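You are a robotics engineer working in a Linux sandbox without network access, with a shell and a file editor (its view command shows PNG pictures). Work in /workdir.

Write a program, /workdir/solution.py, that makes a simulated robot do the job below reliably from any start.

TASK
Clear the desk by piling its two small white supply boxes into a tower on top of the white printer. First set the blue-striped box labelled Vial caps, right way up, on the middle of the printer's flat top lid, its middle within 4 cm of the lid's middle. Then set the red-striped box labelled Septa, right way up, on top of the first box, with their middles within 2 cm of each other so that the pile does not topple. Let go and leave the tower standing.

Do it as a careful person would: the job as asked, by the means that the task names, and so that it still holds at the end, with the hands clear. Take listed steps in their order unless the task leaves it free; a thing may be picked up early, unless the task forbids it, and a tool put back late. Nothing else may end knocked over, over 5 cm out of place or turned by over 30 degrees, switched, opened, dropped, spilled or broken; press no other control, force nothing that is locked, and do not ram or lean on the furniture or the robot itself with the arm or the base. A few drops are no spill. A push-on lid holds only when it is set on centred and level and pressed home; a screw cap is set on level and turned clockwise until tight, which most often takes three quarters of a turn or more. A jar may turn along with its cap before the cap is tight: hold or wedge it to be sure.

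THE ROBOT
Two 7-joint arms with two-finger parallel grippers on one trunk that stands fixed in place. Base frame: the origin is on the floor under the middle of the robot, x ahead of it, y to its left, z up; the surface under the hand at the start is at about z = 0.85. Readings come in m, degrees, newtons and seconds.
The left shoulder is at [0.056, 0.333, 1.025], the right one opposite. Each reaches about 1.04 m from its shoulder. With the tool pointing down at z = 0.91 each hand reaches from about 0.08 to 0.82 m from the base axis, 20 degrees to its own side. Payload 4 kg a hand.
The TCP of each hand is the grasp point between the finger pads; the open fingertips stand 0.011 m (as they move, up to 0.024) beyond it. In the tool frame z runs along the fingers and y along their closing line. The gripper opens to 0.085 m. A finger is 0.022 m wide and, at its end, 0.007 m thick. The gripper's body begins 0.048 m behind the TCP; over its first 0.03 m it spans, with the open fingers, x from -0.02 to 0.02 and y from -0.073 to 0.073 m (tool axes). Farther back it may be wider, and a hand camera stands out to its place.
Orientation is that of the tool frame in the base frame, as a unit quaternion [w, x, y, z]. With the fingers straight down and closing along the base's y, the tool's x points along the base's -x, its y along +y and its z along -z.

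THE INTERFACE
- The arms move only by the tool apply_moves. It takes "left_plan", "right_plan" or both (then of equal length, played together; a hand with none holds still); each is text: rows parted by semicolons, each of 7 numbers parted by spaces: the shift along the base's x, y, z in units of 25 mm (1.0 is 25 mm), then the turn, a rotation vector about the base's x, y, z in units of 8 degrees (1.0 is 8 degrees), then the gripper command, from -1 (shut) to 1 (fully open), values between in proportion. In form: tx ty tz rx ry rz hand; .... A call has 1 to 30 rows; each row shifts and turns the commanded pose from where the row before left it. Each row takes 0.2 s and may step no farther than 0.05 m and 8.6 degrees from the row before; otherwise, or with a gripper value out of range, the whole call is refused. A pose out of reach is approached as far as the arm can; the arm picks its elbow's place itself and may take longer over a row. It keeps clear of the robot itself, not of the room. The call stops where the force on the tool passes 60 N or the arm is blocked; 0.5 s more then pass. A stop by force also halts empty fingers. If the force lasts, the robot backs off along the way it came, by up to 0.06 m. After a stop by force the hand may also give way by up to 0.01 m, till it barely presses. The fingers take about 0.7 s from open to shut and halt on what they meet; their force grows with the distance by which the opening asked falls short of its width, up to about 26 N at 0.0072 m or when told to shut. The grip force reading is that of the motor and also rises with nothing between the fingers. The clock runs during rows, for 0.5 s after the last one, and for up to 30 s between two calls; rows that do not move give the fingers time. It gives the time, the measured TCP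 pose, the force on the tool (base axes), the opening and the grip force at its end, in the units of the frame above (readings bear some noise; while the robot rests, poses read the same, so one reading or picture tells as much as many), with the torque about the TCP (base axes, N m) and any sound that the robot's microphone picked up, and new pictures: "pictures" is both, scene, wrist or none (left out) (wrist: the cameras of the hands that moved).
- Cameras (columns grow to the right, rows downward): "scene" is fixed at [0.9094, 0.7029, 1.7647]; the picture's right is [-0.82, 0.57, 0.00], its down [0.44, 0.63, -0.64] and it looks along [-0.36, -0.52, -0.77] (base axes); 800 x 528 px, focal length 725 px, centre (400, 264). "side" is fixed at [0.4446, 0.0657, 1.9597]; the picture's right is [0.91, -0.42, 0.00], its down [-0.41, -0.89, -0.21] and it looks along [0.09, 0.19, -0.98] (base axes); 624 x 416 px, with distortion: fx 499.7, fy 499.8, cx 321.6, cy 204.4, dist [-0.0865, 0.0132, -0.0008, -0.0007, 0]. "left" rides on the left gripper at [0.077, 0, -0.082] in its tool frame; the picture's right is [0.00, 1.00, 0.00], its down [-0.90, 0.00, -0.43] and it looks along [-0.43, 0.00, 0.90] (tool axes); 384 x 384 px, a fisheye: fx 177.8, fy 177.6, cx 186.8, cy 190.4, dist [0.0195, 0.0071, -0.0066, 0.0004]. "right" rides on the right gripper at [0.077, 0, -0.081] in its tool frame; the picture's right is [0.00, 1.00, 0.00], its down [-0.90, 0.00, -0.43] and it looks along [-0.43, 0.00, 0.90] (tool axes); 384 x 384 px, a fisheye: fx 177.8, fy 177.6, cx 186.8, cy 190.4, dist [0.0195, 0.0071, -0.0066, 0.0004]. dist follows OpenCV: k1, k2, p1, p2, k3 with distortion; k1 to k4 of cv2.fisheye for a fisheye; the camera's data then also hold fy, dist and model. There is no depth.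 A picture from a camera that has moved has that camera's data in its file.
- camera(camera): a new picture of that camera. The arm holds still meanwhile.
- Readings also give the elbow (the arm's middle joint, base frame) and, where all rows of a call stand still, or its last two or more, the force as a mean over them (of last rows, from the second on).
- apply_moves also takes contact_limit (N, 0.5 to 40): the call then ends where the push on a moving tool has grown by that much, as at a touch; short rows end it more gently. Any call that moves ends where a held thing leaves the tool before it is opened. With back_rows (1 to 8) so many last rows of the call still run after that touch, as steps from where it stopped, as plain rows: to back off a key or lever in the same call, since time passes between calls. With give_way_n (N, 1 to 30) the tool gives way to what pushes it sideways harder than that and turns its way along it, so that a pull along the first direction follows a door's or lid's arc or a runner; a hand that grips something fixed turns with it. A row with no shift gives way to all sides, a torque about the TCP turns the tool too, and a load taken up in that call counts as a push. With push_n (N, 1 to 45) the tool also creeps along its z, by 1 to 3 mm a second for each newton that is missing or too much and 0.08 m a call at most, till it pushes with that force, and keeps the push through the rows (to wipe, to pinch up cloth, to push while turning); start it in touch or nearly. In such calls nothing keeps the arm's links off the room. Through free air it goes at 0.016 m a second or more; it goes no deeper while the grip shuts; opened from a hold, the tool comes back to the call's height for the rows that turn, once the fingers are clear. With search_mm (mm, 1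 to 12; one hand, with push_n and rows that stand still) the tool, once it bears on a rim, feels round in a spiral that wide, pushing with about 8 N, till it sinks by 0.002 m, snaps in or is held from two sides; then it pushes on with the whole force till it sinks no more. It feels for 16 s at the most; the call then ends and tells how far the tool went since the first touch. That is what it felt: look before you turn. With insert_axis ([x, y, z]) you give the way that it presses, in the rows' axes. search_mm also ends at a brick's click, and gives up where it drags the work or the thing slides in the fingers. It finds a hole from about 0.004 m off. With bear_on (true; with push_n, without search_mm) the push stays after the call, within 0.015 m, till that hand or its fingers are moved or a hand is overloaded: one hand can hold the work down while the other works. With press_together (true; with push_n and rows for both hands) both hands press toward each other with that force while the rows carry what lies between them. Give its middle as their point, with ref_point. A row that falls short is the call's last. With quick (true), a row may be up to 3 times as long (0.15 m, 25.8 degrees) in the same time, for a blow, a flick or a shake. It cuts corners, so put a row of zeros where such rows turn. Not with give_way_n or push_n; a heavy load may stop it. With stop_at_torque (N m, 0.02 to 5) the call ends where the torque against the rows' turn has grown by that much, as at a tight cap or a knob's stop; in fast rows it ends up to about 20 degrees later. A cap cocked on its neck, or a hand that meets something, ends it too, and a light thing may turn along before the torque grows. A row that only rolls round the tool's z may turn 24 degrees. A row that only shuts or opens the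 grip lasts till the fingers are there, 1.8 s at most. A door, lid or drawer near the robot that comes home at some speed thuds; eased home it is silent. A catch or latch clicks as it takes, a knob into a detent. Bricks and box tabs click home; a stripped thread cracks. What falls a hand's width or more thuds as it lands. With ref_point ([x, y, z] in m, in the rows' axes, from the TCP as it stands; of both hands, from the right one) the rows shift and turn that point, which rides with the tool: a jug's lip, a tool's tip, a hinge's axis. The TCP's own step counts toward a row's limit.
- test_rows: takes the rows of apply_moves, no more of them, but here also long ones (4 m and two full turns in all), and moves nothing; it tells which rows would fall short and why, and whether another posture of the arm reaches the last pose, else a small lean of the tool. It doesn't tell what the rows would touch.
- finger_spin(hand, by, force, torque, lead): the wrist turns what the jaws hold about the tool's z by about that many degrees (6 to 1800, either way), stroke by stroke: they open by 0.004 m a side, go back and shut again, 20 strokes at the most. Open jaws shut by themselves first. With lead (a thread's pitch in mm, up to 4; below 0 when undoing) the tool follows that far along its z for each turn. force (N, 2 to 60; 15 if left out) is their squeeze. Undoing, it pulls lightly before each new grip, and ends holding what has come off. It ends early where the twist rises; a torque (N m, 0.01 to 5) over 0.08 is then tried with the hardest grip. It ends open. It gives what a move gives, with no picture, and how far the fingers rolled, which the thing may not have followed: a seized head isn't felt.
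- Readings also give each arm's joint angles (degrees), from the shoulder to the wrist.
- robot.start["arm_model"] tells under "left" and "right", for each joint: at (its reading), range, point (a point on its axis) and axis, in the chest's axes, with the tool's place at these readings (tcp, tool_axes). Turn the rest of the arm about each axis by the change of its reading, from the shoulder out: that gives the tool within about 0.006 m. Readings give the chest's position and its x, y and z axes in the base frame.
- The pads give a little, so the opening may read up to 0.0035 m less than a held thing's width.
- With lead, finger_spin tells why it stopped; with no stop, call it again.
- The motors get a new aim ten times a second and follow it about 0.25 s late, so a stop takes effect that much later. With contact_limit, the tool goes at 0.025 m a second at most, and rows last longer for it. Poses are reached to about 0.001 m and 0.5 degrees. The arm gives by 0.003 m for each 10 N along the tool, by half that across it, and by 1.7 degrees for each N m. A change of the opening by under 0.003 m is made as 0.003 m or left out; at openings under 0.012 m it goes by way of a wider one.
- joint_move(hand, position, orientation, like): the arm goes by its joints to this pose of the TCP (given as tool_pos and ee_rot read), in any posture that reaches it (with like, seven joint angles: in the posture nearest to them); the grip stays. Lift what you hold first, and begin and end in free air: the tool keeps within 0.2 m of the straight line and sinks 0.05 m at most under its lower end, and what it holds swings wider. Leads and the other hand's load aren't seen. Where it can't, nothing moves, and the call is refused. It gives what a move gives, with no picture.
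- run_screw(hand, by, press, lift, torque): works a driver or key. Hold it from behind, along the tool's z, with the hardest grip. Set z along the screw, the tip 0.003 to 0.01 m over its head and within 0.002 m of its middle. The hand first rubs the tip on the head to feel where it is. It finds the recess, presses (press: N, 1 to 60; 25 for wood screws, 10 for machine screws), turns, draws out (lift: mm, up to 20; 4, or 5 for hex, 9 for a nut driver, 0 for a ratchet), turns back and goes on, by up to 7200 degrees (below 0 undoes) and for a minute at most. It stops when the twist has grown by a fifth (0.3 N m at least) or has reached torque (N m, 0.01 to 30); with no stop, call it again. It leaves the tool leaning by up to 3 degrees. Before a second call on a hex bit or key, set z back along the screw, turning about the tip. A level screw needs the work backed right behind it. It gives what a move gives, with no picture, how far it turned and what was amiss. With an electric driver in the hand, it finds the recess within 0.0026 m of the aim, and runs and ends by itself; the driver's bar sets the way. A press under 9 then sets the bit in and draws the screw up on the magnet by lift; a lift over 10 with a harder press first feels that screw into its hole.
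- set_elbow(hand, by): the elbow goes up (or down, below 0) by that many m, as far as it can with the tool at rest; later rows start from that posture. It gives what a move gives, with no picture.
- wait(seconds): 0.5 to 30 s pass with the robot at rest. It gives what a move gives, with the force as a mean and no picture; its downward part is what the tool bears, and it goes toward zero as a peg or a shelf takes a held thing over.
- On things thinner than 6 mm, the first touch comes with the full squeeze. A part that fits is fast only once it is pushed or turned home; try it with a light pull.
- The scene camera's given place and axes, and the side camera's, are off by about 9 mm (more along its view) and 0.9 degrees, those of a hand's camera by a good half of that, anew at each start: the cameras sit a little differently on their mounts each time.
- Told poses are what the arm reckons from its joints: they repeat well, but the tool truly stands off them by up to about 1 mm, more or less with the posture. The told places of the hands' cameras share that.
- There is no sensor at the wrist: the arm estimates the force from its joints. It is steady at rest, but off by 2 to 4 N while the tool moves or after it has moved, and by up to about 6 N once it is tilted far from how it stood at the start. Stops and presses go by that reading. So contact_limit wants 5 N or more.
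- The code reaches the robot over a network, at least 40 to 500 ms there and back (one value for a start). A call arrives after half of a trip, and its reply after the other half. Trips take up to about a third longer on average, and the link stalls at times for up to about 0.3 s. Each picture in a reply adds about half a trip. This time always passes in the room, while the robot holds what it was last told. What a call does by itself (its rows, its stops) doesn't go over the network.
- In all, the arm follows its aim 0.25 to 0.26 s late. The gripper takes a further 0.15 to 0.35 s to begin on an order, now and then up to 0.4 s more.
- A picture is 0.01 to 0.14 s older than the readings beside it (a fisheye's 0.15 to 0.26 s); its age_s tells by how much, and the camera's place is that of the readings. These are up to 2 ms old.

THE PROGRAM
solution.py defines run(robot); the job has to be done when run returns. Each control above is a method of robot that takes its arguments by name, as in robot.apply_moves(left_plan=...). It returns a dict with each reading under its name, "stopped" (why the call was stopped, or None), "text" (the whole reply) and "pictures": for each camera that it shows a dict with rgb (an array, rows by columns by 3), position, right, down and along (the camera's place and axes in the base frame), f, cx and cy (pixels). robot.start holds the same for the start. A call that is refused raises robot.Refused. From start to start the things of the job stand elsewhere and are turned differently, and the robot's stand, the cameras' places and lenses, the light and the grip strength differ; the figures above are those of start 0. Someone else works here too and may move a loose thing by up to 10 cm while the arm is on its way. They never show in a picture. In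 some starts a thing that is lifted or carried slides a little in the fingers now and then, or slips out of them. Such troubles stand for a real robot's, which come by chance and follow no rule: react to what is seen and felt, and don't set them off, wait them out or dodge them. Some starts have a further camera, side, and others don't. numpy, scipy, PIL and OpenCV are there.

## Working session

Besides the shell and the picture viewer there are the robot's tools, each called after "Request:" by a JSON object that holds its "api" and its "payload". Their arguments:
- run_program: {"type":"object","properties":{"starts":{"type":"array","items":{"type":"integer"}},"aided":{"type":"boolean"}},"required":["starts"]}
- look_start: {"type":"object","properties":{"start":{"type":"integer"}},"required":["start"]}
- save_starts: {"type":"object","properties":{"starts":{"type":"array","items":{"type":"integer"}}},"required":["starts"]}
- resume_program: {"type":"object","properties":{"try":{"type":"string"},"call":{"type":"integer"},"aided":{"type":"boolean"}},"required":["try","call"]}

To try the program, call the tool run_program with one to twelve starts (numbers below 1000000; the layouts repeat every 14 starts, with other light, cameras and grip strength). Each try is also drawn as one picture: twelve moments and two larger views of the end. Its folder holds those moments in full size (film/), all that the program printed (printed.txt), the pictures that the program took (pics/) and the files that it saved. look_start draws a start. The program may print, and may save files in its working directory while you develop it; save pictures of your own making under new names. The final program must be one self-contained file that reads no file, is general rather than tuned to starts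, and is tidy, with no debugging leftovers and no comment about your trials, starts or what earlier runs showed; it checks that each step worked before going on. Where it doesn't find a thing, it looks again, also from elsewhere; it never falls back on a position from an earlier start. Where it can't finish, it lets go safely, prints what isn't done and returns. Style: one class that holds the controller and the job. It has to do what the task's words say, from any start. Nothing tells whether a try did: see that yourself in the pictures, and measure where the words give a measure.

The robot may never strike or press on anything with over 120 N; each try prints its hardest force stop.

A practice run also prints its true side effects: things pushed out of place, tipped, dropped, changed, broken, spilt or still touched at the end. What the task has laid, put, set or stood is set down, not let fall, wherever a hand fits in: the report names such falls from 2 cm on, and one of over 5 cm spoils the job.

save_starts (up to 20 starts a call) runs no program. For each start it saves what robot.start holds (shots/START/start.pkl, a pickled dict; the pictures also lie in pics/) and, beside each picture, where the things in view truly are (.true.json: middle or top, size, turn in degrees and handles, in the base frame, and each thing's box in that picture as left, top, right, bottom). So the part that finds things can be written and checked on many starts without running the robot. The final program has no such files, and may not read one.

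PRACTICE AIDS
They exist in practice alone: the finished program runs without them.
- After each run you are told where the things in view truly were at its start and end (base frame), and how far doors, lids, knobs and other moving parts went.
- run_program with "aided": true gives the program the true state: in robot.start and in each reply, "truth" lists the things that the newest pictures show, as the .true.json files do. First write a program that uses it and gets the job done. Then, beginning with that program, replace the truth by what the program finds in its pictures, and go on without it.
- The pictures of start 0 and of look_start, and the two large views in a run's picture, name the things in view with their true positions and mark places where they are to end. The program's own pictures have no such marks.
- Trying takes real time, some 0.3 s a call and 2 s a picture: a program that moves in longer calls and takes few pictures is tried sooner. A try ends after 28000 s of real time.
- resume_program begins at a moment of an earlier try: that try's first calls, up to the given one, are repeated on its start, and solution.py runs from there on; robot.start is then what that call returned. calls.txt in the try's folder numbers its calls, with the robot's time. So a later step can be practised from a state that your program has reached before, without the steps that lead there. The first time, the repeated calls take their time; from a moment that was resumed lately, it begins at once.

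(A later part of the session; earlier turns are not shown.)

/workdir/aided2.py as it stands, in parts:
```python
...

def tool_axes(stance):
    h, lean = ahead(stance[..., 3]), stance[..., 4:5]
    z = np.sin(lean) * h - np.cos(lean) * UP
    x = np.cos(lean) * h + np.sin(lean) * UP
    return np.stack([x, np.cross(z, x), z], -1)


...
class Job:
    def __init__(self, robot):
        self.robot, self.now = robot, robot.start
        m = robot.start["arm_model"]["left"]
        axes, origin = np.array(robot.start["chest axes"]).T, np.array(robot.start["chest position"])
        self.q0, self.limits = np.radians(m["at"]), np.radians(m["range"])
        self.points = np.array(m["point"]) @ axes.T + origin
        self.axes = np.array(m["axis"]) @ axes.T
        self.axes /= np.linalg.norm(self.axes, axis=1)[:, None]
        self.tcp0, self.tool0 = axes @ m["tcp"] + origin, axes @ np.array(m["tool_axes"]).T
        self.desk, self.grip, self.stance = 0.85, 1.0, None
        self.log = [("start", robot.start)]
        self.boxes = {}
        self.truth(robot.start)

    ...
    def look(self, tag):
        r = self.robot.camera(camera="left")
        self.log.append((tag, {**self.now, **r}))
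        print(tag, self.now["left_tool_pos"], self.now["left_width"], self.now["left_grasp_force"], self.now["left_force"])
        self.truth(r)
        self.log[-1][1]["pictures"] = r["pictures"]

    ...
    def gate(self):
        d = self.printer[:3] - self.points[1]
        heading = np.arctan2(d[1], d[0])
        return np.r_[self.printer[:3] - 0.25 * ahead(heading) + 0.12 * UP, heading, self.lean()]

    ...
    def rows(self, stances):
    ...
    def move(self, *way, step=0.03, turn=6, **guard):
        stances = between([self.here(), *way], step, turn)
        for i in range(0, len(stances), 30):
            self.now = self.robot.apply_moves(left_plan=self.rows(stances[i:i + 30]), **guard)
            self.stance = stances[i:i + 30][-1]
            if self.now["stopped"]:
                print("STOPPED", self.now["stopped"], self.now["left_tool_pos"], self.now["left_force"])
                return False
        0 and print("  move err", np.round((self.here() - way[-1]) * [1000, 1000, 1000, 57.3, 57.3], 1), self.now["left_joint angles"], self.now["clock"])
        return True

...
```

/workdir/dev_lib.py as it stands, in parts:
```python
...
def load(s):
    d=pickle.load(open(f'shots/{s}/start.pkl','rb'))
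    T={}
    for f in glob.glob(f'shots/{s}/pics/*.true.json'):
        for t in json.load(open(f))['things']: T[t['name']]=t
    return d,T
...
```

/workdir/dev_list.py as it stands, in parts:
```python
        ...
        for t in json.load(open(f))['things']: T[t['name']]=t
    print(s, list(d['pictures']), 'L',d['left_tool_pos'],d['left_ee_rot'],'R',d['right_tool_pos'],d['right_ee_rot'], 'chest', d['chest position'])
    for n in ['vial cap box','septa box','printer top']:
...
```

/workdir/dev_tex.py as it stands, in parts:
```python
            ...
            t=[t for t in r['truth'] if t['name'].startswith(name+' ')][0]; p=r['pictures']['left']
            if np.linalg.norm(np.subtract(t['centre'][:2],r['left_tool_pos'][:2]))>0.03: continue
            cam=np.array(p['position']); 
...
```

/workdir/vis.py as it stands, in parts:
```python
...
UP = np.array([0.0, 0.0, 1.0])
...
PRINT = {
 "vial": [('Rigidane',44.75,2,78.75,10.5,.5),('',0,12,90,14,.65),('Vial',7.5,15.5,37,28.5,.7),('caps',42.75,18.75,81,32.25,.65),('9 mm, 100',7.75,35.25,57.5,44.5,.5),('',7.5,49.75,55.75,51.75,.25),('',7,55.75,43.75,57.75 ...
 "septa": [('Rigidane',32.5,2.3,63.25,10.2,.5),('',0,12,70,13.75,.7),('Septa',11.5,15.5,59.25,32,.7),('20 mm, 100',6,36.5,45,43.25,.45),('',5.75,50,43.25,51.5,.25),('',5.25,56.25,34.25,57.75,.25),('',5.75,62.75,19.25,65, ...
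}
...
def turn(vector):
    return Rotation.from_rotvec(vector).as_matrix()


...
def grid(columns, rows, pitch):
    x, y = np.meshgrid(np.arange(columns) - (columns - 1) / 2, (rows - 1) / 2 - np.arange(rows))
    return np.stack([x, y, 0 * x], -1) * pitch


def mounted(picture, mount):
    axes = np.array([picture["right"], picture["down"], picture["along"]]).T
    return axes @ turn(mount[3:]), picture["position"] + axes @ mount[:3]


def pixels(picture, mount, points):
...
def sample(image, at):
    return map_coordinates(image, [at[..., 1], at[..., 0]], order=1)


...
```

View /workdir/view/a.png

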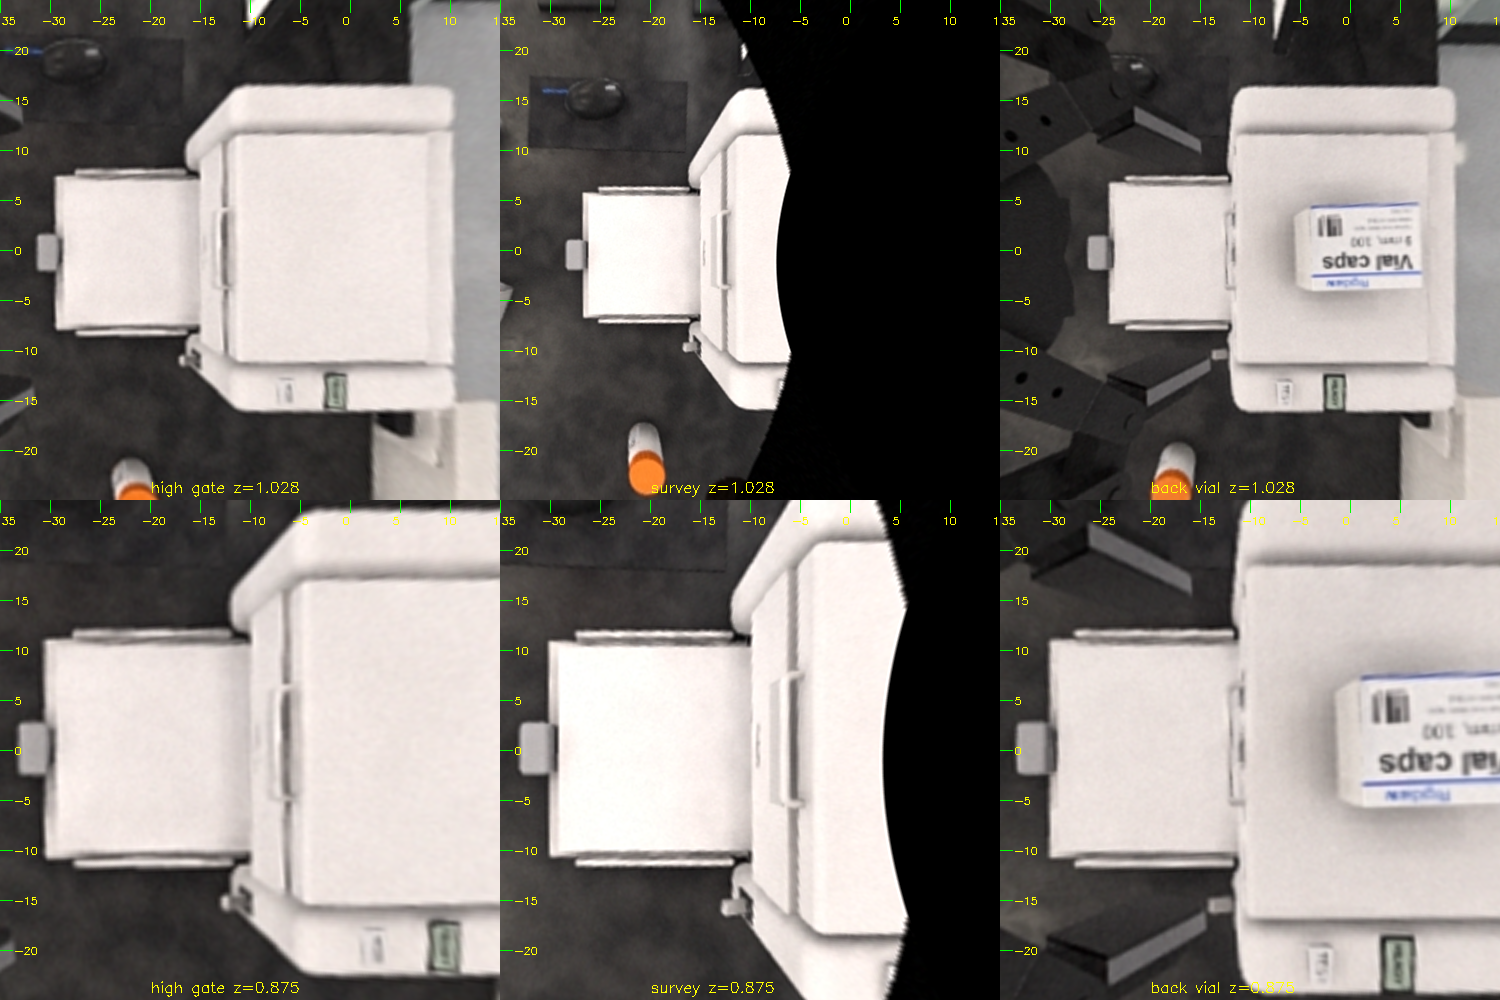

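```bash
cd /workdir && cat >> vis.py <<'E'


DESK = 0.85
LID = 0.178
OUTLINE = {
    0.0: [(-0.115, -0.095, 0.125, 0.16, 1), (-0.135, -0.115, 0.125, 0.16, -1)],
    0.025: [(-0.303, -0.283, 0.03, 0.107, 1), (-0.323, -0.303, 0.03, 0.107, -1), (-0.28, -0.13, 0.085, 0.105, 1), (-0.28, -0.13, 0.122, 0.142, -1)],
    LID: [(-0.1, 0.02, 0.143, 0.163, 1), (-0.1, 0.02, 0.163, 0.183, -1)],
}


def match_printer(picture, mount, desk=DESK):
    pitch, n, k = 0.004, 351, 181
    ground = grid(n, n, pitch) + [0.75, 0.3, desk]
    shade = picture["rgb"].min(2).astype(np.float32)
    levels = {}
    for z in OUTLINE:
        at = pixels(picture, mount, ground + z * UP)
        shown = (np.hypot(at[..., 0] - picture["cx"], at[..., 1] - picture["cy"]) < 1.1 * picture["f"])
        levels[z] = np.where(shown, np.clip(sample(shade, at) / np.percentile(shade, 97), 0, 1), 0.5).astype(np.float32)
    best = (0,)
    for yaw in np.radians(np.arange(-40, 41, 2)):
        x, y, _ = np.moveaxis(grid(k, k, pitch) @ turn(yaw * UP), -1, 0)
        score, area = 0, 0
        for z, bands in OUTLINE.items():
            kernel = sum(sign * ((x0 < x) & (x < x1) & (y0 < abs(y)) & (abs(y) < y1)) for x0, x1, y0, y1, sign in bands)
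            score = score + cv2.filter2D(levels[z], -1, kernel.astype(np.float32))
            area += np.abs(kernel).sum() / 2
        i = np.unravel_index(score.argmax(), score.shape)
        if score[i] / area > best[0]:
            best = score[i] / area, np.r_[ground[i] + LID * UP, yaw]
    return best
E
cat > dev_p2.py <<'E'
import pickle,glob,time
from vis import *
np.set_printoptions(suppress=True,linewidth=200,precision=1)
M=pickle.load(open('mounts.pkl','rb'))
for run in M:
    L=pickle.load(open(run+'/log.pkl','rb'))
    P=[t for t in L[0][1]['truth'] if t['name']=='printer top'][0]['top']
    s=run[5:]
    for tag,r in L:
        if tag not in('start','high gate','survey','above septa','back septa'): continue
        t0=time.time();sc,b=match_printer(r['pictures']['left'],M[run])
        s+=' | %s %.2f %s %d'%(tag[:4],sc,np.round((b[:2]-P[:2])*1000).astype(int),round(np.degrees(b[3])))
    print(s,'%.1f'%(time.time()-t0))
E
python dev_p2.py
```

```text
003_start0 | star 0.34 [339 422] 0 | high 0.64 [-1  2] 0 | surv 0.45 [-1  2] 0 | abov 0.23 [-13  -2] -2 | back 0.68 [3 2] 0 0.7
003_start1 | star 0.49 [-19  -8] -2 | high 0.62 [-3  0] 0 | surv 0.45 [-3  0] 0 | abov 0.22 [-707  140] 32 | back 0.67 [1 0] 0 0.7
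003_start4 | star 0.44 [-25  -2] 0 | high 0.62 [-5 -2] 0 | surv 0.42 [-5 -6] -2 | abov 0.22 [-17   2] 0 | back 0.56 [35 -2] 0 0.7
006_start0 | star 0.34 [339 422] 0 | high 0.63 [-1  2] 0 | surv 0.46 [-1  2] 0 | abov 0.23 [-13  -2] -2 | back 0.69 [3 2] 0 0.7
006_start2 | star 0.46 [-23   2] 0 | high 0.68 [-3  2] 0 | surv 0.47 [1 2] 0 | abov 0.20 [-555 -698] 18 | back 0.70 [1 2] 0 0.6
006_start3 | star 0.34 [-17   2] 0 | high 0.66 [-1  2] 0 | surv 0.45 [-1  2] 0 | abov 0.21 [-577  -78] 0 | back 0.67 [3 2] 0 0.6
006_start5 | star 0.30 [-211  -10] -2 | high 0.60 [-3 -2] 0 | surv 0.45 [-3 -6] -2 | abov 0.22 [-19   2] 0 | back 0.56 [17  2] 0 0.6
006_start6 | star 0.41 [-25   0] 0 | high 0.62 [-1  0] 0 | surv 0.43 [-9  0] 0 | abov 0.19 [-781  -20] -40 | back 0.61 [15  0] 0 0.6
006_start7 | star 0.33 [349 670] -18 | high 0.59 [-3 -2] 0 | surv 0.43 [-3  2] 0 | abov 0.23 [-619   62] 8 | back 0.56 [ 9 -2] 0 0.6
006_start8 | star 0.29 [357 606] -24 | high 0.54 [1 6] 0 | surv 0.45 [ 1 -6] -2 | abov 0.22 [9 6] 0 | back 0.61 [13  2] 0 0.6
006_start9 | star 0.39 [345 402] -2 | high 0.61 [-3 -2] 0 | surv 0.45 [-3 -6] -2 | abov 0.22 [-303  -90] 0 | abov 0.22 [-303  -90] 0 | abov 0.24 [-15  -6] 0 | back 0.66 [ 1 -2] 0 0.6
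```

```bash
cd /workdir && cat > solution.py <<'E'
"""Pile the Vial caps box and then the Septa box on the middle of the printer's lid, with the left arm.

A box is (x, y, z of the middle of its top, yaw). A stance of the hand is (x, y, z of the TCP, heading,
lean): the fingers close level, and lean from straight down toward the heading, the camera on top.
"""
import cv2
import numpy as np
from scipy.ndimage import map_coordinates
from scipy.optimize import least_squares
from scipy.spatial.transform import Rotation

UP = np.array([0.0, 0.0, 1.0])
DESK = 0.85
VIAL, SEPTA = "Vial caps", "Septa"
SIZE = {VIAL: np.array([0.09, 0.07, 0.05]), SEPTA: np.array([0.07, 0.07, 0.045])}
STRIPE_CHANNEL = {VIAL: 2, SEPTA: 0}

# The print on each box's top: text (none for a bar), left, top, right, bottom in mm, and darkness.
PRINT = {
    VIAL: [("Rigidane", 44.75, 2, 78.75, 10.5, 0.5), ("", 0, 12, 90, 14, 0.65),
           ("Vial", 7.5, 15.5, 37, 28.5, 0.7), ("caps", 42.75, 18.75, 81, 32.25, 0.65),
           ("9 mm, 100", 7.75, 35.25, 57.5, 44.5, 0.5), ("", 7.5, 49.75, 55.75, 51.75, 0.25),
           ("", 7, 55.75, 43.75, 57.75, 0.25), ("", 7.5, 63, 23.5, 65, 0.22),
           ("", 64.75, 45.25, 84.25, 60, 0.45), ("", 66.25, 61.25, 82.5, 62.5, 0.4), ("", 0, 68.5, 90, 70, 0.8)],
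    SEPTA: [("Rigidane", 32.5, 2.3, 63.25, 10.2, 0.5), ("", 0, 12, 70, 13.75, 0.7),
            ("Septa", 11.5, 15.5, 59.25, 32, 0.7), ("20 mm, 100", 6, 36.5, 45, 43.25, 0.45),
            ("", 5.75, 50, 43.25, 51.5, 0.25), ("", 5.25, 56.25, 34.25, 57.75, 0.25),
            ("", 5.75, 62.75, 19.25, 65, 0.2), ("", 50.25, 45.5, 65.25, 59.75, 0.4),
            ("", 52.25, 61.5, 64.25, 62.75, 0.3), ("", 0, 68.3, 70, 70, 0.65)],
}

# The printer's frame lies on the desk under the middle of its lid, x toward its back.
LID_HEIGHT = 0.178
# Bands along its outline, by height: x from, x to, |y| from, |y| to, white inside (1) or desk outside (-1).
OUTLINE = {
    0.0: [(-0.108, -0.088, 0.125, 0.16, 1), (-0.128, -0.108, 0.125, 0.16, -1)],
    0.025: [(-0.296, -0.276, 0.03, 0.107, 1), (-0.316, -0.296, 0.03, 0.107, -1),
            (-0.27, -0.12, 0.085, 0.105, 1), (-0.27, -0.12, 0.122, 0.142, -1)],
    LID_HEIGHT: [(-0.09, 0.03, 0.143, 0.163, 1), (-0.09, 0.03, 0.163, 0.183, -1)],
}
# Room that the arm keeps out of (x from, x to, y from, y to, height): the printer, its paper tray,
# the tray's handle, and what stands on the desk to either side.
KEEP_OUT = [(-0.125, 0.14, -0.17, 0.17, LID_HEIGHT), (-0.298, -0.1, -0.122, 0.122, 0.028),
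            (-0.327, -0.29, -0.027, 0.027, 0.028), (-0.06, 0.5, 0.22, 1.2, 0.8),
            (-0.33, 0.0, 0.24, 1.2, 0.04), (-0.2, 0.5, -1.35, -0.35, 0.38)]
# Places on the desk before the tray where a box may be put down for a while.
SPOTS = [(-0.425, y) for y in (0.05, 0.15, -0.05, 0.22, -0.12)]

# Balls (x, y, z, radius in the tool frame) that enclose the open hand, its camera and the wrist.
HAND = np.array(
    [[x, side * y, z, r] for side in (-1, 1) for x, y, z, r in [
        (-0.006, 0.046, 0.006, 0.007), (0.006, 0.046, 0.006, 0.007), (0, 0.047, -0.014, 0.011),
        (0, 0.051, -0.036, 0.014), (0, 0.054, -0.062, 0.021), (0, 0.025, -0.072, 0.022),
        (0.06, 0.03, -0.16, 0.04)]]
    + [[0.08, 0, -0.09, 0.035], [0, 0, -0.11, 0.044], [0, 0, -0.16, 0.055], [0, 0, -0.21, 0.065],
       [0, 0, -0.26, 0.075]])
OPEN = 0.085
HOVER = 0.08
IDLE_HAND = np.array([0.4, -0.25, 1.2])
DESK_VIEWS = np.array([[0.35, 0.37, 1.15, 0, 0.17], [0.45, 0.2, 1.15, -0.3, 0.17],
                       [0.4, 0.55, 1.15, 0.4, 0.17], [0.55, 0.35, 1.2, 0, 0.3], [0.33, 0.25, 1.1, -0.6, 0.1]])
PRINTER_VIEWS = np.array([[0.55, 0.32, 1.27, 0, 0.6], [0.5, 0.15, 1.27, -0.2, 0.6],
                          [0.48, 0.48, 1.27, 0.2, 0.6], [0.42, 0.32, 1.25, 0, 0.5]])


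def wrap(angle):
    return (angle + np.pi) % (2 * np.pi) - np.pi


def turn(vector):
    return Rotation.from_rotvec(vector).as_matrix()


def ahead(heading):
    return np.array([np.cos(heading), np.sin(heading), 0.0])


def tool_axes(stance):
    level, lean = ahead(stance[3]), stance[4]
    x, z = np.cos(lean) * level + np.sin(lean) * UP, np.sin(lean) * level - np.cos(lean) * UP
    return np.stack([x, np.cross(z, x), z], 1)


def shifted(stance, up=0.0, on=0.0):
    return stance + np.r_[up * UP + on * ahead(stance[3]), 0, 0]


def between(way, step, degrees):
    """The stances along a way, at most so far apart."""
    stances = []
    for a, b in zip(way, way[1:]):
        n = int(max(np.linalg.norm((b - a)[:3]) / step, np.linalg.norm((b - a)[3:]) / np.radians(degrees))) + 1
        stances += [a + (b - a) * i / n for i in range(1, n + 1)]
    return stances


def gap(points, solid):
    middle, axes, half = solid
    return np.linalg.norm(np.maximum(np.abs((points - middle) @ axes) - half, 0), axis=-1)


def blur(image, sigma):
    return cv2.GaussianBlur(image, (0, 0), sigma)


def grid(columns, rows, pitch):
    """Level points about the origin, laid out like a picture from above."""
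    x, y = np.meshgrid(np.arange(columns) - (columns - 1) / 2, (rows - 1) / 2 - np.arange(rows))
    return np.stack([x, y, 0 * x], -1) * pitch


def sample(image, at):
    return map_coordinates(image, [at[..., 1], at[..., 0]], order=1, output=float)


def ink(image):
    """How much darker each pixel is than the paper around it."""
    paper = cv2.morphologyEx(image, cv2.MORPH_CLOSE, cv2.getStructuringElement(cv2.MORPH_ELLIPSE, (9, 9)))
    return ((paper - image) / (paper + 60)).astype(np.float32)


def draw_label(name):
    """The box's top as a grey picture, one pixel to the mm."""
    length, width = np.round(SIZE[name][:2] * 1000).astype(int)
    sheet = np.ones((4 * width, 4 * length))
    for text, *edges, darkness in PRINT[name]:
        mark = np.ones((1, 1))
        if text:
            mark = cv2.putText(np.zeros((120, 700), np.uint8), text, (20, 80), cv2.FONT_HERSHEY_SIMPLEX,
                               2.5, 255, 9, cv2.LINE_AA)
            x, y, w, h = cv2.boundingRect(mark)
            mark = mark[y:y + h, x:x + w] / 255
        x0, y0, x1, y1 = (round(4 * edge) for edge in edges)
        sheet[y0:y1, x0:x1] *= 1 - darkness * cv2.resize(mark, (x1 - x0, y1 - y0), interpolation=cv2.INTER_AREA)
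    return cv2.resize(sheet, (length, width), interpolation=cv2.INTER_AREA)


def camera_pose(picture, mount):
    """The camera's axes and place, corrected by the shift and turn of its mount."""
    axes = np.array([picture["right"], picture["down"], picture["along"]]).T
    return axes @ turn(mount[3:]), picture["position"] + axes @ mount[:3]


def pixels(picture, mount, points):
    axes, place = camera_pose(picture, mount)
    x, y, z = np.moveaxis((points - place) @ axes, -1, 0)
    r = np.hypot(x, y) + 1e-12
    angle = np.arctan2(r, z)
    scale = angle * np.polyval([*picture["dist"][::-1], 1], np.minimum(angle, 1.4) ** 2) / r
    return np.stack([picture["cx"] + picture["f"] * x * scale, picture["cy"] + picture["fy"] * y * scale], -1)


def in_view(picture, at):
    """Which pixels lie in the fisheye's circle and above the gripper's palm."""
    x, y = (at[..., 0] - picture["cx"]) / picture["f"], (at[..., 1] - picture["cy"]) / picture["f"]
    return (np.hypot(x, y) < 1.1) & (y < 0.6) & (at.min(-1) > 0) & (at[..., 0] < picture["rgb"].shape[1] - 1)


class TowerJob:
    """The controller and the job. A step that does not work out raises RuntimeError, and is planned anew."""

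    def __init__(self, robot):
        self.robot, self.now = robot, robot.start
        arm = robot.start["arm_model"]["left"]
        chest, origin = np.array(robot.start["chest axes"]).T, np.array(robot.start["chest position"])
        self.home, self.limits = np.radians(arm["at"]), np.radians(arm["range"])
        self.joint_points = np.array(arm["point"]) @ chest.T + origin
        self.joint_axes = np.array(arm["axis"]) @ chest.T
        self.joint_axes /= np.linalg.norm(self.joint_axes, axis=1, keepdims=True)
        self.home_tcp, self.home_axes = chest @ arm["tcp"] + origin, chest @ np.array(arm["tool_axes"]).T
        self.shoulder = self.joint_points[1]
        self.labels = {name: draw_label(name) for name in SIZE}
        self.mount = np.zeros(6)
        self.tracks = []        # (name, box, sightings) for each place where a box was seen standing
        self.track_of = {}
        self.boxes, self.tilts = {}, {}
        self.printer = self.gate = None
        self.held = self.hold = None    # the name of the box in the hand; its top and axes in the tool frame
        self.opening, self.heading = OPEN, 0.0

    # Seeing

    def likely_labels(self, picture, name, middle, reach):
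        """The three poses on the level plane about middle where the picture is most like the label."""
        n = int(reach / 0.001)
        points = middle + grid(n, n, 0.002)
        flat = blur(ink(sample(picture["rgb"][..., 1], pixels(picture, self.mount, points))), 0.8)
        label = cv2.resize(self.labels[name] * 200, None, fx=0.5, fy=0.5, interpolation=cv2.INTER_AREA)
        label = blur(ink(label), 1.0)[2:-2, 2:-2]
        label = (label - label.mean()) / label.std() / label.size
        best, yaws = np.zeros((n, n)), np.zeros((n, n))
        for degrees in range(0, 90, 10):
            warp = cv2.getRotationMatrix2D(((n - 1) / 2, (n - 1) / 2), -degrees, 1)
            turned = cv2.warpAffine(flat, warp, (n, n))
            for quarter in range(4):
                kernel = np.ascontiguousarray(np.rot90(label, quarter))
                spread = cv2.blur(turned ** 2, kernel.shape[::-1]) - cv2.blur(turned, kernel.shape[::-1]) ** 2
                score = cv2.filter2D(turned, -1, kernel) / np.sqrt(np.abs(spread) + 0.02 ** 2)
                score = cv2.warpAffine(score, warp, (n, n), flags=cv2.INTER_LINEAR | cv2.WARP_INVERSE_MAP)
                yaws[score > best] = np.radians(degrees + 90 * quarter)
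                best = np.maximum(best, score)
        for _ in range(3):
            peak = np.unravel_index(best.argmax(), best.shape)
            yield points[peak], turn(yaws[peak] * UP)
            best[np.linalg.norm(points - points[peak], axis=2) < 0.02] = 0

    def fit_label(self, picture, name, top, axes):
        """The label's exact pose near this one, or None if its print and stripe are not there."""
        label = self.labels[name]
        points = grid(*label.shape[::-1], 0.001)
        margin = 1000 * (SIZE[name][:2] / 2 - np.abs(points[..., :2])).min(2)
        grain = 1000 * np.linalg.norm(top - picture["position"]) / picture["f"]
        green = picture["rgb"][..., 1] + 10.0

        def pose(x):
            return top + x[:3] / 1000, turn(x[3:] / 50) @ axes

        def seen_at(x):
            middle, frame = pose(x)
            return pixels(picture, self.mount, middle + points @ frame.T)

        def pattern(image):
            detail = blur(image * weight, soft) / blur(weight, soft)
            light = blur(image * weight, 6) / blur(weight, 6) + 1e-6
            detail = ((detail / light - 1) * weight).ravel()
            return detail / (np.linalg.norm(detail) + 1e-9)

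        x = np.zeros(6)
        for soft, stiffness in ((3.0, 0.03), (1.5, 0.01), (0.7, 0.003)):
            shown = in_view(picture, seen_at(x))
            if shown.mean() < 0.6:
                return None
            weight = np.clip((margin - grain) / (1 + soft), 0, 1) * shown + 1e-6
            wanted = pattern(blur(label, 0.7 * grain))
            fit = least_squares(lambda x: np.r_[pattern(sample(green, seen_at(x))) - wanted, stiffness * x[3:5]],
                                x, method="lm", max_nfev=100, xtol=1e-3, ftol=1e-3)
            x = fit.x
        colours = np.array([sample(picture["rgb"][..., channel], seen_at(x)) for channel in range(3)])
        stripe = colours[:, 12:14].mean((1, 2)) / (colours[:, 30:].mean((1, 2)) + 1)
        channel = STRIPE_CHANNEL[name]
        likeness = 1 - np.sum(fit.fun[:-2] ** 2) / 2
        return pose(x) if likeness > 0.74 and stripe[channel] > stripe[2 - channel] else None

    def guesses(self, picture, name):
        """Poses to try for the label: where it was, then likely ones on the desk, the lid and the first box."""
        height = SIZE[name][2]
        if name == self.held:
            tcp, axes = self.pose()
            yield tcp + axes @ self.hold[0], axes @ self.hold[1]
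            yield from self.likely_labels(picture, name, tcp + axes @ self.hold[0], 0.09)
            return
        if name in self.boxes:
            yield self.boxes[name][:3], turn(self.boxes[name][3] * UP)
        yield from self.likely_labels(picture, name, np.r_[picture["position"][:2], DESK + height], 0.45)
        if self.printer is not None:
            yield from self.likely_labels(picture, name, self.on_printer(-0.2, 0, 0.025 + height), 0.2)
            for under in [0, SIZE[VIAL][2]] if name == SEPTA else [0]:
                yield from self.likely_labels(picture, name, self.on_printer(0, 0, LID_HEIGHT + under + height), 0.22)

    def sight(self, picture, name):
        for guess in self.guesses(picture, name):
            found = self.fit_label(picture, name, *guess)
            if found and (name == self.held or found[1][2, 2] > 0.85 and found[0][2] > DESK):
                return found
        return None

    def corners(self, name, top, axes):
        return top + 0.4 * np.array([[1, 1, 0], [1, -1, 0], [-1, -1, 0], [-1, 1, 0]]) * SIZE[name] @ axes.T

    def note(self, picture, name, top, axes):
        """Keep the sighting of a standing box for calibrate; a box that has moved begins a new track."""
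        distance = np.linalg.norm(top - picture["position"])
        track = self.track_of.pop(name, None)
        if axes[2, 2] < np.cos(np.radians(8)):
            return
        if track is None or np.linalg.norm(top - track[1][:3]) > 0.07 * distance:
            track = name, np.r_[top, np.arctan2(axes[1, 0], axes[0, 0])], []
            self.tracks.append(track)
        blur_px = np.hypot(0.3, 0.0006 * picture["f"] / distance)
        track[2].append((picture, pixels(picture, self.mount, self.corners(name, top, axes)), blur_px))
        self.track_of[name] = track

    def calibrate(self):
        """Fit the camera's mount so that all views of each standing box agree."""
        tracks = self.tracks[:6]

        def errors(x):
            parts = [x[:6] / [0.004, 0.004, 0.006, 0.007, 0.007, 0.007]]
            for (name, _, sightings), box in zip(tracks, x[6:].reshape(-1, 4)):
                corners = self.corners(name, box[:3], turn(box[3] * UP))
                misses = [(pixels(picture, x[:6], corners) - at).ravel() / px for picture, at, px in sightings]
                misses.append(np.array([box[2] - SIZE[name][2] - DESK]) / 0.002)
                parts += [miss / (1 + np.mean(miss ** 2) / 4) ** 0.4 for miss in misses]
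            return np.concatenate(parts)

        x = least_squares(errors, np.concatenate([self.mount] + [t[1] for t in tracks]), x_scale=0.01, max_nfev=30).x
        self.mount = x[:6]
        for track, box in zip(tracks, x[6:].reshape(-1, 4)):
            track[1][:] = box

    def look(self, *names, picture=None):
        """Take a picture, update the named boxes from it, and tell which of them it shows."""
        picture = picture or self.robot.camera(camera="left")["pictures"]["left"]
        found = {name: pose for name in names if (pose := self.sight(picture, name))}
        old_axes, old_place = camera_pose(picture, self.mount)
        for name in found.keys() - {self.held}:
            self.note(picture, name, *found[name])
            self.calibrate()
        new_axes, place = camera_pose(picture, self.mount)
        for name, (top, axes) in found.items():
            ray, axes = new_axes @ old_axes.T @ (top - old_place), new_axes @ old_axes.T @ axes
            to_desk = (DESK + SIZE[name][2] - place[2]) / ray[2]
            if np.linalg.norm(ray) > 0.25 and abs(to_desk - 1) < 0.03:
                ray = ray * to_desk
            self.boxes[name] = np.r_[place + ray, np.arctan2(axes[1, 0], axes[0, 0])]
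            self.tilts[name] = np.degrees(np.arccos(min(axes[2, 2], 1)))
            if name == self.held:
                tcp, tool = self.pose()
                self.hold = tool.T @ (place + ray - tcp), tool.T @ axes
        return found.keys()

    def find(self, name):
        """Look for the box, from here and then from one place after another."""
        views = [shifted(self.gate, 0.08, 0.03), *DESK_VIEWS, shifted(self.gate, 0.05, -0.08)]
        for view in [None] + views:
            if view is not None:
                self.take_posture(view)
            if name in self.look(*SIZE):
                return
        self.boxes.pop(name, None)
        raise RuntimeError(f"the {name} box is not to be seen standing right way up")

    def match_printer(self):
        """The place and yaw where the printer's outline fits a new picture best, or None."""
        picture = self.robot.camera(camera="left")["pictures"]["left"]
        ground = grid(351, 351, 0.004) + np.r_[picture["position"][:2] + [0.2, 0], DESK]
        white = picture["rgb"].min(2)
        white = np.minimum(white / max(np.percentile(white, 97), 1), 1)
        levels = {}
        for height in OUTLINE:
            at = pixels(picture, self.mount, ground + height * UP)
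            levels[height] = np.where(in_view(picture, at), sample(white, at), 0.5).astype(np.float32)
        best, found = 0.4, None
        for yaw in np.radians(np.arange(-40, 41, 2)):
            x, y, _ = np.moveaxis(grid(181, 181, 0.004) @ turn(yaw * UP), -1, 0)
            contrast = area = 0
            for height, bands in OUTLINE.items():
                kernel = sum(sign * ((x0 < x) & (x < x1) & (y0 < abs(y)) & (abs(y) < y1))
                             for x0, x1, y0, y1, sign in bands).astype(np.float32)
                contrast = contrast + cv2.filter2D(levels[height], -1, kernel)
                area += np.abs(kernel).sum() / 2
            peak = np.unravel_index(contrast.argmax(), contrast.shape)
            if contrast[peak] / area > best:
                best, found = contrast[peak] / area, np.r_[ground[peak], yaw]
        return found

    def find_printer(self):
        """Locate the printer from afar and confirm it from straight before it."""
        for view in PRINTER_VIEWS:
            self.take_posture(view)
            first = self.match_printer()
            if first is None:
                continue
            self.take_posture(np.r_[first[:3] - 0.29 * ahead(first[3]) + 0.42 * UP, first[3], view[4]])
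            second = self.match_printer()
            if second is not None and np.linalg.norm(second[:3] - first[:3]) < 0.02:
                self.printer = second
                self.gate = self.stance_before_lid()
                return
        raise RuntimeError("the printer is not to be seen")

    # Planning

    def on_printer(self, x, y, z):
        return self.printer[:3] + turn(self.printer[3] * UP) @ [x, y, z]

    def stance_before_lid(self):
        """The stance from which all ways start: facing the lid, and leaning enough to reach its middle."""
        above = self.on_printer(0, 0, LID_HEIGHT + 0.12)
        x, y, z = above - self.shoulder
        leans = np.radians(np.arange(35, 66))
        wrist = np.hypot(np.hypot(x, y) - 0.023 - 0.31 * np.sin(leans), z + 0.31 * np.cos(leans))
        lean = leans[min(np.sum(wrist > 0.7), len(leans) - 1)]
        return shifted(np.r_[above, np.arctan2(y, x), lean], on=-0.245)

    def forward(self, q):
        """For many postures at once: the TCP, the tool's axes, and each joint's point and axis."""
        frame, shift = np.tile(np.eye(3), (len(q), 1, 1)), np.zeros((len(q), 3))
        points, axes = [], []
        for point, axis, angle in zip(self.joint_points, self.joint_axes, (q - self.home).T):
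            points.append(frame @ point + shift)
            axes.append(frame @ axis)
            frame = frame @ turn(angle[:, None] * axis)
            shift = points[-1] - frame @ point
        return frame @ self.home_tcp + shift, frame @ self.home_axes, np.stack(points, 1), np.stack(axes, 1)

    def solve(self, q, stance, rounds):
        """The postures nearest to these that take the stance, and which of them do reach it."""
        for _ in range(rounds):
            tcp, frame, points, axes = self.forward(q)
            twist = Rotation.from_matrix(tool_axes(stance) @ frame.transpose(0, 2, 1)).as_rotvec()
            error = np.hstack([stance[:3] - tcp, twist])
            rates = np.concatenate([np.cross(axes, tcp[:, None] - points), axes], 2)
            step = rates @ np.linalg.solve(rates.transpose(0, 2, 1) @ rates + 2e-5 * np.eye(6), error[..., None])
            q = q + step[..., 0] / np.maximum(1, np.abs(step).max(1) / 0.35)
        return q, np.abs(error).max(1) < 0.002

    def postures(self, stance):
        """Postures for the stance, the elbow swung from one side to the other and the wrist's roll mid-range."""
        swings = np.arange(-60, 61, 15.0)[:, None]
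        q, reached = self.solve(np.radians([0, 30, 0, 70, 0, 30, 0] + swings * [-0.8, 0, -1, 0, 0.5, 0, 0]), stance, 25)
        if not reached.any():
            raise RuntimeError("a stance is out of reach")
        return q[reached]

    def solids(self, boxes):
        """What stands on the desk, each as its middle, axes and half size."""
        axes = turn(self.printer[3] * UP)
        fixed = [(self.on_printer((x0 + x1) / 2, (y0 + y1) / 2, z / 2), axes, np.array([x1 - x0, y1 - y0, z]) / 2)
                 for x0, x1, y0, y1, z in KEEP_OUT]
        return fixed + [(box[:3] - SIZE[name][2] / 2 * UP, turn(box[3] * UP), SIZE[name] / 2)
                        for name, box in boxes.items()]

    def rate(self, q, way, boxes):
        """A mark for following the way from each posture, by joint room, smoothness and clearance; below 0 is unfit."""
        track, reached = [q], np.ones(len(q), bool)
        for stance in between(way, 0.03, 7):
            q, there = self.solve(q, stance, 3)
            track.append(q)
            reached &= there
        track = np.array(track)
        room = np.degrees(np.minimum(track - self.limits[:, 0], self.limits[:, 1] - track).min((0, 2)))
        jerk = np.degrees(np.abs(np.diff(track, axis=0)).max((0, 2)))
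        tcp, frame, points, _ = self.forward(track.reshape(-1, 7))
        share = np.linspace(0, 1, 5)[:, None]
        links = [points[:, a, None] * (1 - share) + points[:, b, None] * share for a, b in ((2, 3), (3, 5))]
        balls = np.concatenate([tcp[:, None] + HAND[:, :3] @ frame.transpose(0, 2, 1), *links], 1)
        trunk = 1.2 * UP, np.eye(3), np.array([0.05, 0.05, 0.6])
        gaps = [balls[..., 2] - DESK] + [gap(balls, solid) for solid in [trunk, *self.solids(boxes)]]
        gaps = (np.min(gaps, 0) - np.r_[HAND[:, 3], np.full(10, 0.085)]).min(1)
        clear, elbow = (values.reshape(len(track), -1).min(0) for values in (gaps, points[:, 3, 2]))
        marks = np.min([(room - 7) / 15, (28 - jerk) / 10, (clear - 0.002) / 0.008, (elbow - 1.05) / 0.2], 0)
        return np.where(reached, marks, -9)

    def grasp(self, name, box, heading, lean):
        """The stance that takes the box by its upper sides, far enough back for the palm to clear its edge."""
        depth = 0.016
        back = max(0.0, SIZE[name][0] / 2 - (0.029 - depth * np.cos(lean)) / np.sin(lean))
        return shifted(np.r_[box[:3], heading, lean], -depth, -back)

    def headings(self, name, box):
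        """The headings at which the fingers close across the box's width."""
        step = np.pi / 2 if SIZE[name][0] == SIZE[name][1] else np.pi
        headings = box[3] % step + step * np.arange(-3, 3)
        return headings[np.abs(headings) < np.radians(200)]

    def way(self, name, box, grasp, spot):
        """From over the box down to it and on to the gate, by way of a spot on the desk if one is given."""
        stops = [grasp]
        if spot is not None:
            stops.append(self.grasp(name, spot, grasp[3] + wrap(spot[3] - box[3]), grasp[4]))
        return [stance for stop in stops for stance in (shifted(stop, HOVER), stop, shifted(stop, HOVER))] + [self.gate]

    def plan(self, name, boxes, spot=None):
        """The best mark, posture at the gate and grasp for taking the box to the lid, or to a spot on the desk."""
        others = {other: box for other, box in boxes.items() if other != name}
        starts, best = self.postures(self.gate), (-9, None, None)
        onward = self.rate(starts, [self.gate, shifted(self.gate, on=0.225)], {}) + 0.3
        for heading in self.headings(name, boxes[name]):
            grasp = self.grasp(name, boxes[name], heading, self.gate[4] if spot is None else np.radians(12))
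            marks = np.minimum(self.rate(starts, [self.gate, *self.way(name, boxes[name], grasp, spot)], others), onward)
            if marks.max() > best[0]:
                best = marks.max(), starts[marks.argmax()], grasp
        return best

    def free_spots(self, name, first=()):
        """Places on the desk with room for the box at any yaw, as the middle of its top."""
        solids = self.solids({other: box for other, box in self.boxes.items() if other != name})
        places = [np.r_[place[:2], DESK] for place in [*first, *(self.on_printer(x, y, 0) for x, y in SPOTS)]]
        return [place + SIZE[name][2] * UP for place in places
                if min(gap(place, solid) for solid in solids) > np.linalg.norm(SIZE[name][:2]) / 2 + 0.01]

    def shifts(self, name):
        """Moves on the desk that may bring the box within the hand's reach: (mark afterwards, box to move, spot)."""
        box = self.boxes[name]
        for place in self.free_spots(name, [box]):
            x, y, _ = place - self.shoulder
            for across in np.radians([90, 115, 65]):
                spot = np.r_[place, box[3] + wrap(2 * (np.arctan2(y, x) + across - box[3])) / 2]
                yield self.plan(name, {**self.boxes, name: spot})[0], name, spot
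        for other, neighbour in self.boxes.items():
            if other != name and neighbour[2] < DESK + LID_HEIGHT and np.linalg.norm((neighbour - box)[:2]) < 0.15:
                for place in self.free_spots(other):
                    if np.linalg.norm(place[:2] - box[:2]) > 0.16:
                        yield 0.3, other, np.r_[place, neighbour[3]]

    def choose(self, name):
        """The next move toward getting the box on the lid: box to move, spot (None for the lid), posture, grasp."""
        mark, posture, grasp = self.plan(name, self.boxes)
        best = name, None, posture, grasp
        if mark < 0.2:
            for later, mover, spot in self.shifts(name):
                if later > mark:
                    now, posture, grasp = self.plan(mover, self.boxes, spot)
                    if min(now, later) > mark:
                        mark, best = min(now, later), (mover, spot, posture, grasp)
                if mark > 0.4:
                    break
        if mark < -0.2:
            raise RuntimeError(f"the hand has no way to the {name} box")
        return best

    # Moving

    def pose(self):
        w, x, y, z = self.now["left_ee_rot"]
        return np.array(self.now["left_tool_pos"]), Rotation.from_quat([x, y, z, w]).as_matrix()

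    def here(self):
        tcp, axes = self.pose()
        heading = self.heading + wrap(np.arctan2(axes[0, 1], -axes[1, 1]) - self.heading)
        return np.r_[tcp, heading, np.arctan2(axes[2, 0], -axes[2, 2])]

    def move(self, *way, step=0.03, **guard):
        """Go through the stances in straight lines; tell whether the hand got to the end unstopped."""
        stances = between([self.here(), *way], step, 6)
        for first in range(0, len(stances), 30):
            (tcp, axes), rows = self.pose(), []
            for stance in stances[first:first + 30]:
                twist = Rotation.from_matrix(tool_axes(stance) @ axes.T).as_rotvec(degrees=True)
                rows.append(self.row((stance[:3] - tcp) / 0.025, twist / 8, self.opening))
                tcp, axes = stance[:3], tool_axes(stance)
            self.now = self.robot.apply_moves(left_plan=";".join(rows), **guard)
            self.heading = stances[first:first + 30][len(rows) // 2][3]
            self.heading = self.here()[3]
            if self.now["stopped"]:
                return False
        return True

    def row(self, shift, twist, opening):
        return " ".join(f"{value:.4f}" for value in [*shift, *twist, 2 * opening / OPEN - 1])

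    def go(self, *way, step=0.03):
        """Move through free air, and check that the hand arrived with what it holds."""
        arrived = self.move(*way, step=step)
        self.check_hold()
        if not arrived or np.linalg.norm((self.here() - way[-1])[:3]) > 0.01:
            raise RuntimeError(f"the arm fell short ({self.now['stopped']})")

    def take_posture(self, stance, posture=None):
        if posture is None:
            postures = self.postures(stance)
            posture = postures[len(postures) // 2]
        x, y, z, w = Rotation.from_matrix(tool_axes(stance)).as_quat().tolist()
        self.now = self.robot.joint_move(hand="left", position=stance[:3].tolist(), orientation=[w, x, y, z],
                                         like=np.degrees(posture).tolist())
        self.heading = stance[3]
        if self.now["stopped"]:
            raise RuntimeError(f"the arm fell short ({self.now['stopped']})")

    def fingers(self, opening):
        self.opening = opening
        self.now = self.robot.apply_moves(left_plan=self.row([0, 0, 0], [0, 0, 0], opening))

    def check_hold(self):
        if self.held and (self.now["left_width"] < self.opening + 0.002 or self.now["left_grasp_force"] < 6):
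            name, self.held = self.held, None
            raise RuntimeError(f"the {name} box is no longer in the fingers")

    def withdraw(self):
        """Open the empty hand and take it to the gate: first up from the desk, or back and up from the lid."""
        if self.opening < OPEN:
            self.fingers(OPEN)
        here = self.here()
        if np.linalg.norm(here[:2] - self.printer[:2]) < 0.16:
            self.move(shifted(here, 0.045, -0.04), step=0.01)
        elif here[2] < DESK + 0.12:
            self.move(shifted(here, HOVER), step=0.015)
        self.go(self.gate)

    # The job

    def approach(self, name, grasp, spot):
        """Bring the open fingers round the box, looking on the way down and following it if it has moved."""
        heights, level = (HOVER, 0.045, 0.0), 0
        for _ in range(14):
            if level == 0:
                self.go(shifted(grasp, HOVER))
                free = True
            else:
                free = self.move(shifted(grasp, heights[level]), step=0.005, contact_limit=10)
            seen = name in self.look(*(SIZE if level == 0 else [name]))
            if not seen and level == 0:
                raise RuntimeError(f"the {name} box is no longer where it was")
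            heading = min(self.headings(name, self.boxes[name]), key=lambda h: abs(h - grasp[3]))
            aim = self.grasp(name, self.boxes[name], heading, grasp[4])
            along, across, up = turn(-heading * UP) @ (aim - grasp)[:3]
            steady = seen and free and abs(across) < 0.004 and np.hypot(along, up) < 0.008
            steady = steady and abs(heading - grasp[3]) < np.radians(4)
            if steady and level == 2:
                return
            if not steady and level > 0:
                self.go(shifted(self.here(), HOVER - heights[level]), step=0.015)
            grasp, level = aim, level + 1 if steady else 0
            others = {other: box for other, box in self.boxes.items() if other != name}
            way = [self.here(), *self.way(name, self.boxes[name], grasp, spot)]
            if level < 2 and self.rate(np.radians([self.now["left_joint angles"]]), way, others)[0] < -0.3:
                raise RuntimeError(f"the {name} box cannot be taken from this side")
        raise RuntimeError(f"the fingers do not get round the {name} box")

    def grip(self, name):
        """Close on the box firmly, but short of the full squeeze, which can crush it."""
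        box, width = self.boxes[name], SIZE[name][1]
        self.fingers(width - 0.0075)
        if self.now["left_grasp_force"] < 18.5:
            self.fingers(width - 0.0105)
        tcp, axes = self.pose()
        self.held, self.hold = name, (axes.T @ (box[:3] - tcp), axes.T @ turn(box[3] * UP))
        self.track_of.pop(name, None)
        self.check_hold()

    def resting(self, top, heading, least_lean):
        """The stance that puts the held box level with the middle of its top there, as it now sits in the fingers."""
        offset, axes = self.hold
        stance = np.r_[top, heading, np.clip(np.arctan2(axes[0, 2], -axes[2, 2]), least_lean, np.radians(75))]
        stance[:3] -= tool_axes(stance) @ offset
        return stance

    def set_down(self, top, heading, lean):
        """Bring the held box over its place, lower it till it bears, and let go."""
        name = self.held
        self.go(shifted(self.resting(top, heading, lean), 0.035), step=0.02)
        self.look(name)
        self.go(shifted(self.resting(top, heading, lean), 0.02), step=0.01)
        for _ in range(3):
            aim = shifted(self.resting(top, heading, lean), -0.015)
            self.move(np.r_[self.here()[:2], aim[2], self.here()[3:]], step=0.0015, contact_limit=5)
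            self.check_hold()
            self.look(name)
            above = self.here()[2] - self.resting(top, heading, lean)[2]
            if above < 0.004:
                break
        if above < -0.008:
            raise RuntimeError(f"nothing bears the {name} box where it should stand")
        self.fingers(OPEN)
        self.held = None
        self.withdraw()

    def set_aside(self):
        """Put the held box on a free place of the desk."""
        name, here = self.held, self.here()
        if np.linalg.norm(here[:2] - self.printer[:2]) < 0.2:
            self.go(np.r_[here[:2], self.gate[2] + 0.01, here[3:]], self.gate)
        self.look(name)
        top, here = self.free_spots(name, [self.boxes[name]] if here[2] < DESK + 0.15 else [])[0], self.here()
        self.go(shifted(self.resting(top, here[3], 0), HOVER), step=0.02)
        self.set_down(top, here[3], 0)

    def seat(self, name):
        """Where the middle of the box's top belongs."""
        under = self.on_printer(0, 0, LID_HEIGHT) if name == VIAL else self.boxes[VIAL][:3]
        return under + SIZE[name][2] * UP

    def seated(self, name):
        if name not in self.boxes or VIAL not in self.boxes:
            return False
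        miss = self.boxes[name][:3] - self.seat(name)
        slack = 0.025 if name == VIAL else 0.012
        return np.linalg.norm(miss[:2]) < slack and abs(miss[2]) < 0.015 and self.tilts[name] < 10

    def pile(self, name):
        """Carry the held box to the lid and set it in its place."""
        self.go(self.gate, step=0.025)
        self.look(name)
        if name == SEPTA:
            nearer = shifted(self.resting(self.seat(name), *self.gate[3:]), 0.04, -0.15)
            self.go(nearer, step=0.02)
            if VIAL not in self.look(*SIZE) or not self.seated(VIAL):
                raise RuntimeError(f"the {VIAL} box is no longer on the middle of the lid")
        self.set_down(self.seat(name), *self.gate[3:])

    def advance(self, name):
        """Make one move toward seating the box."""
        mover, spot, posture, grasp = self.choose(name)
        print(f"Taking the {mover} box to", "the printer." if spot is None else "a handier place on the desk.")
        self.take_posture(self.gate, posture)
        self.approach(mover, grasp, spot)
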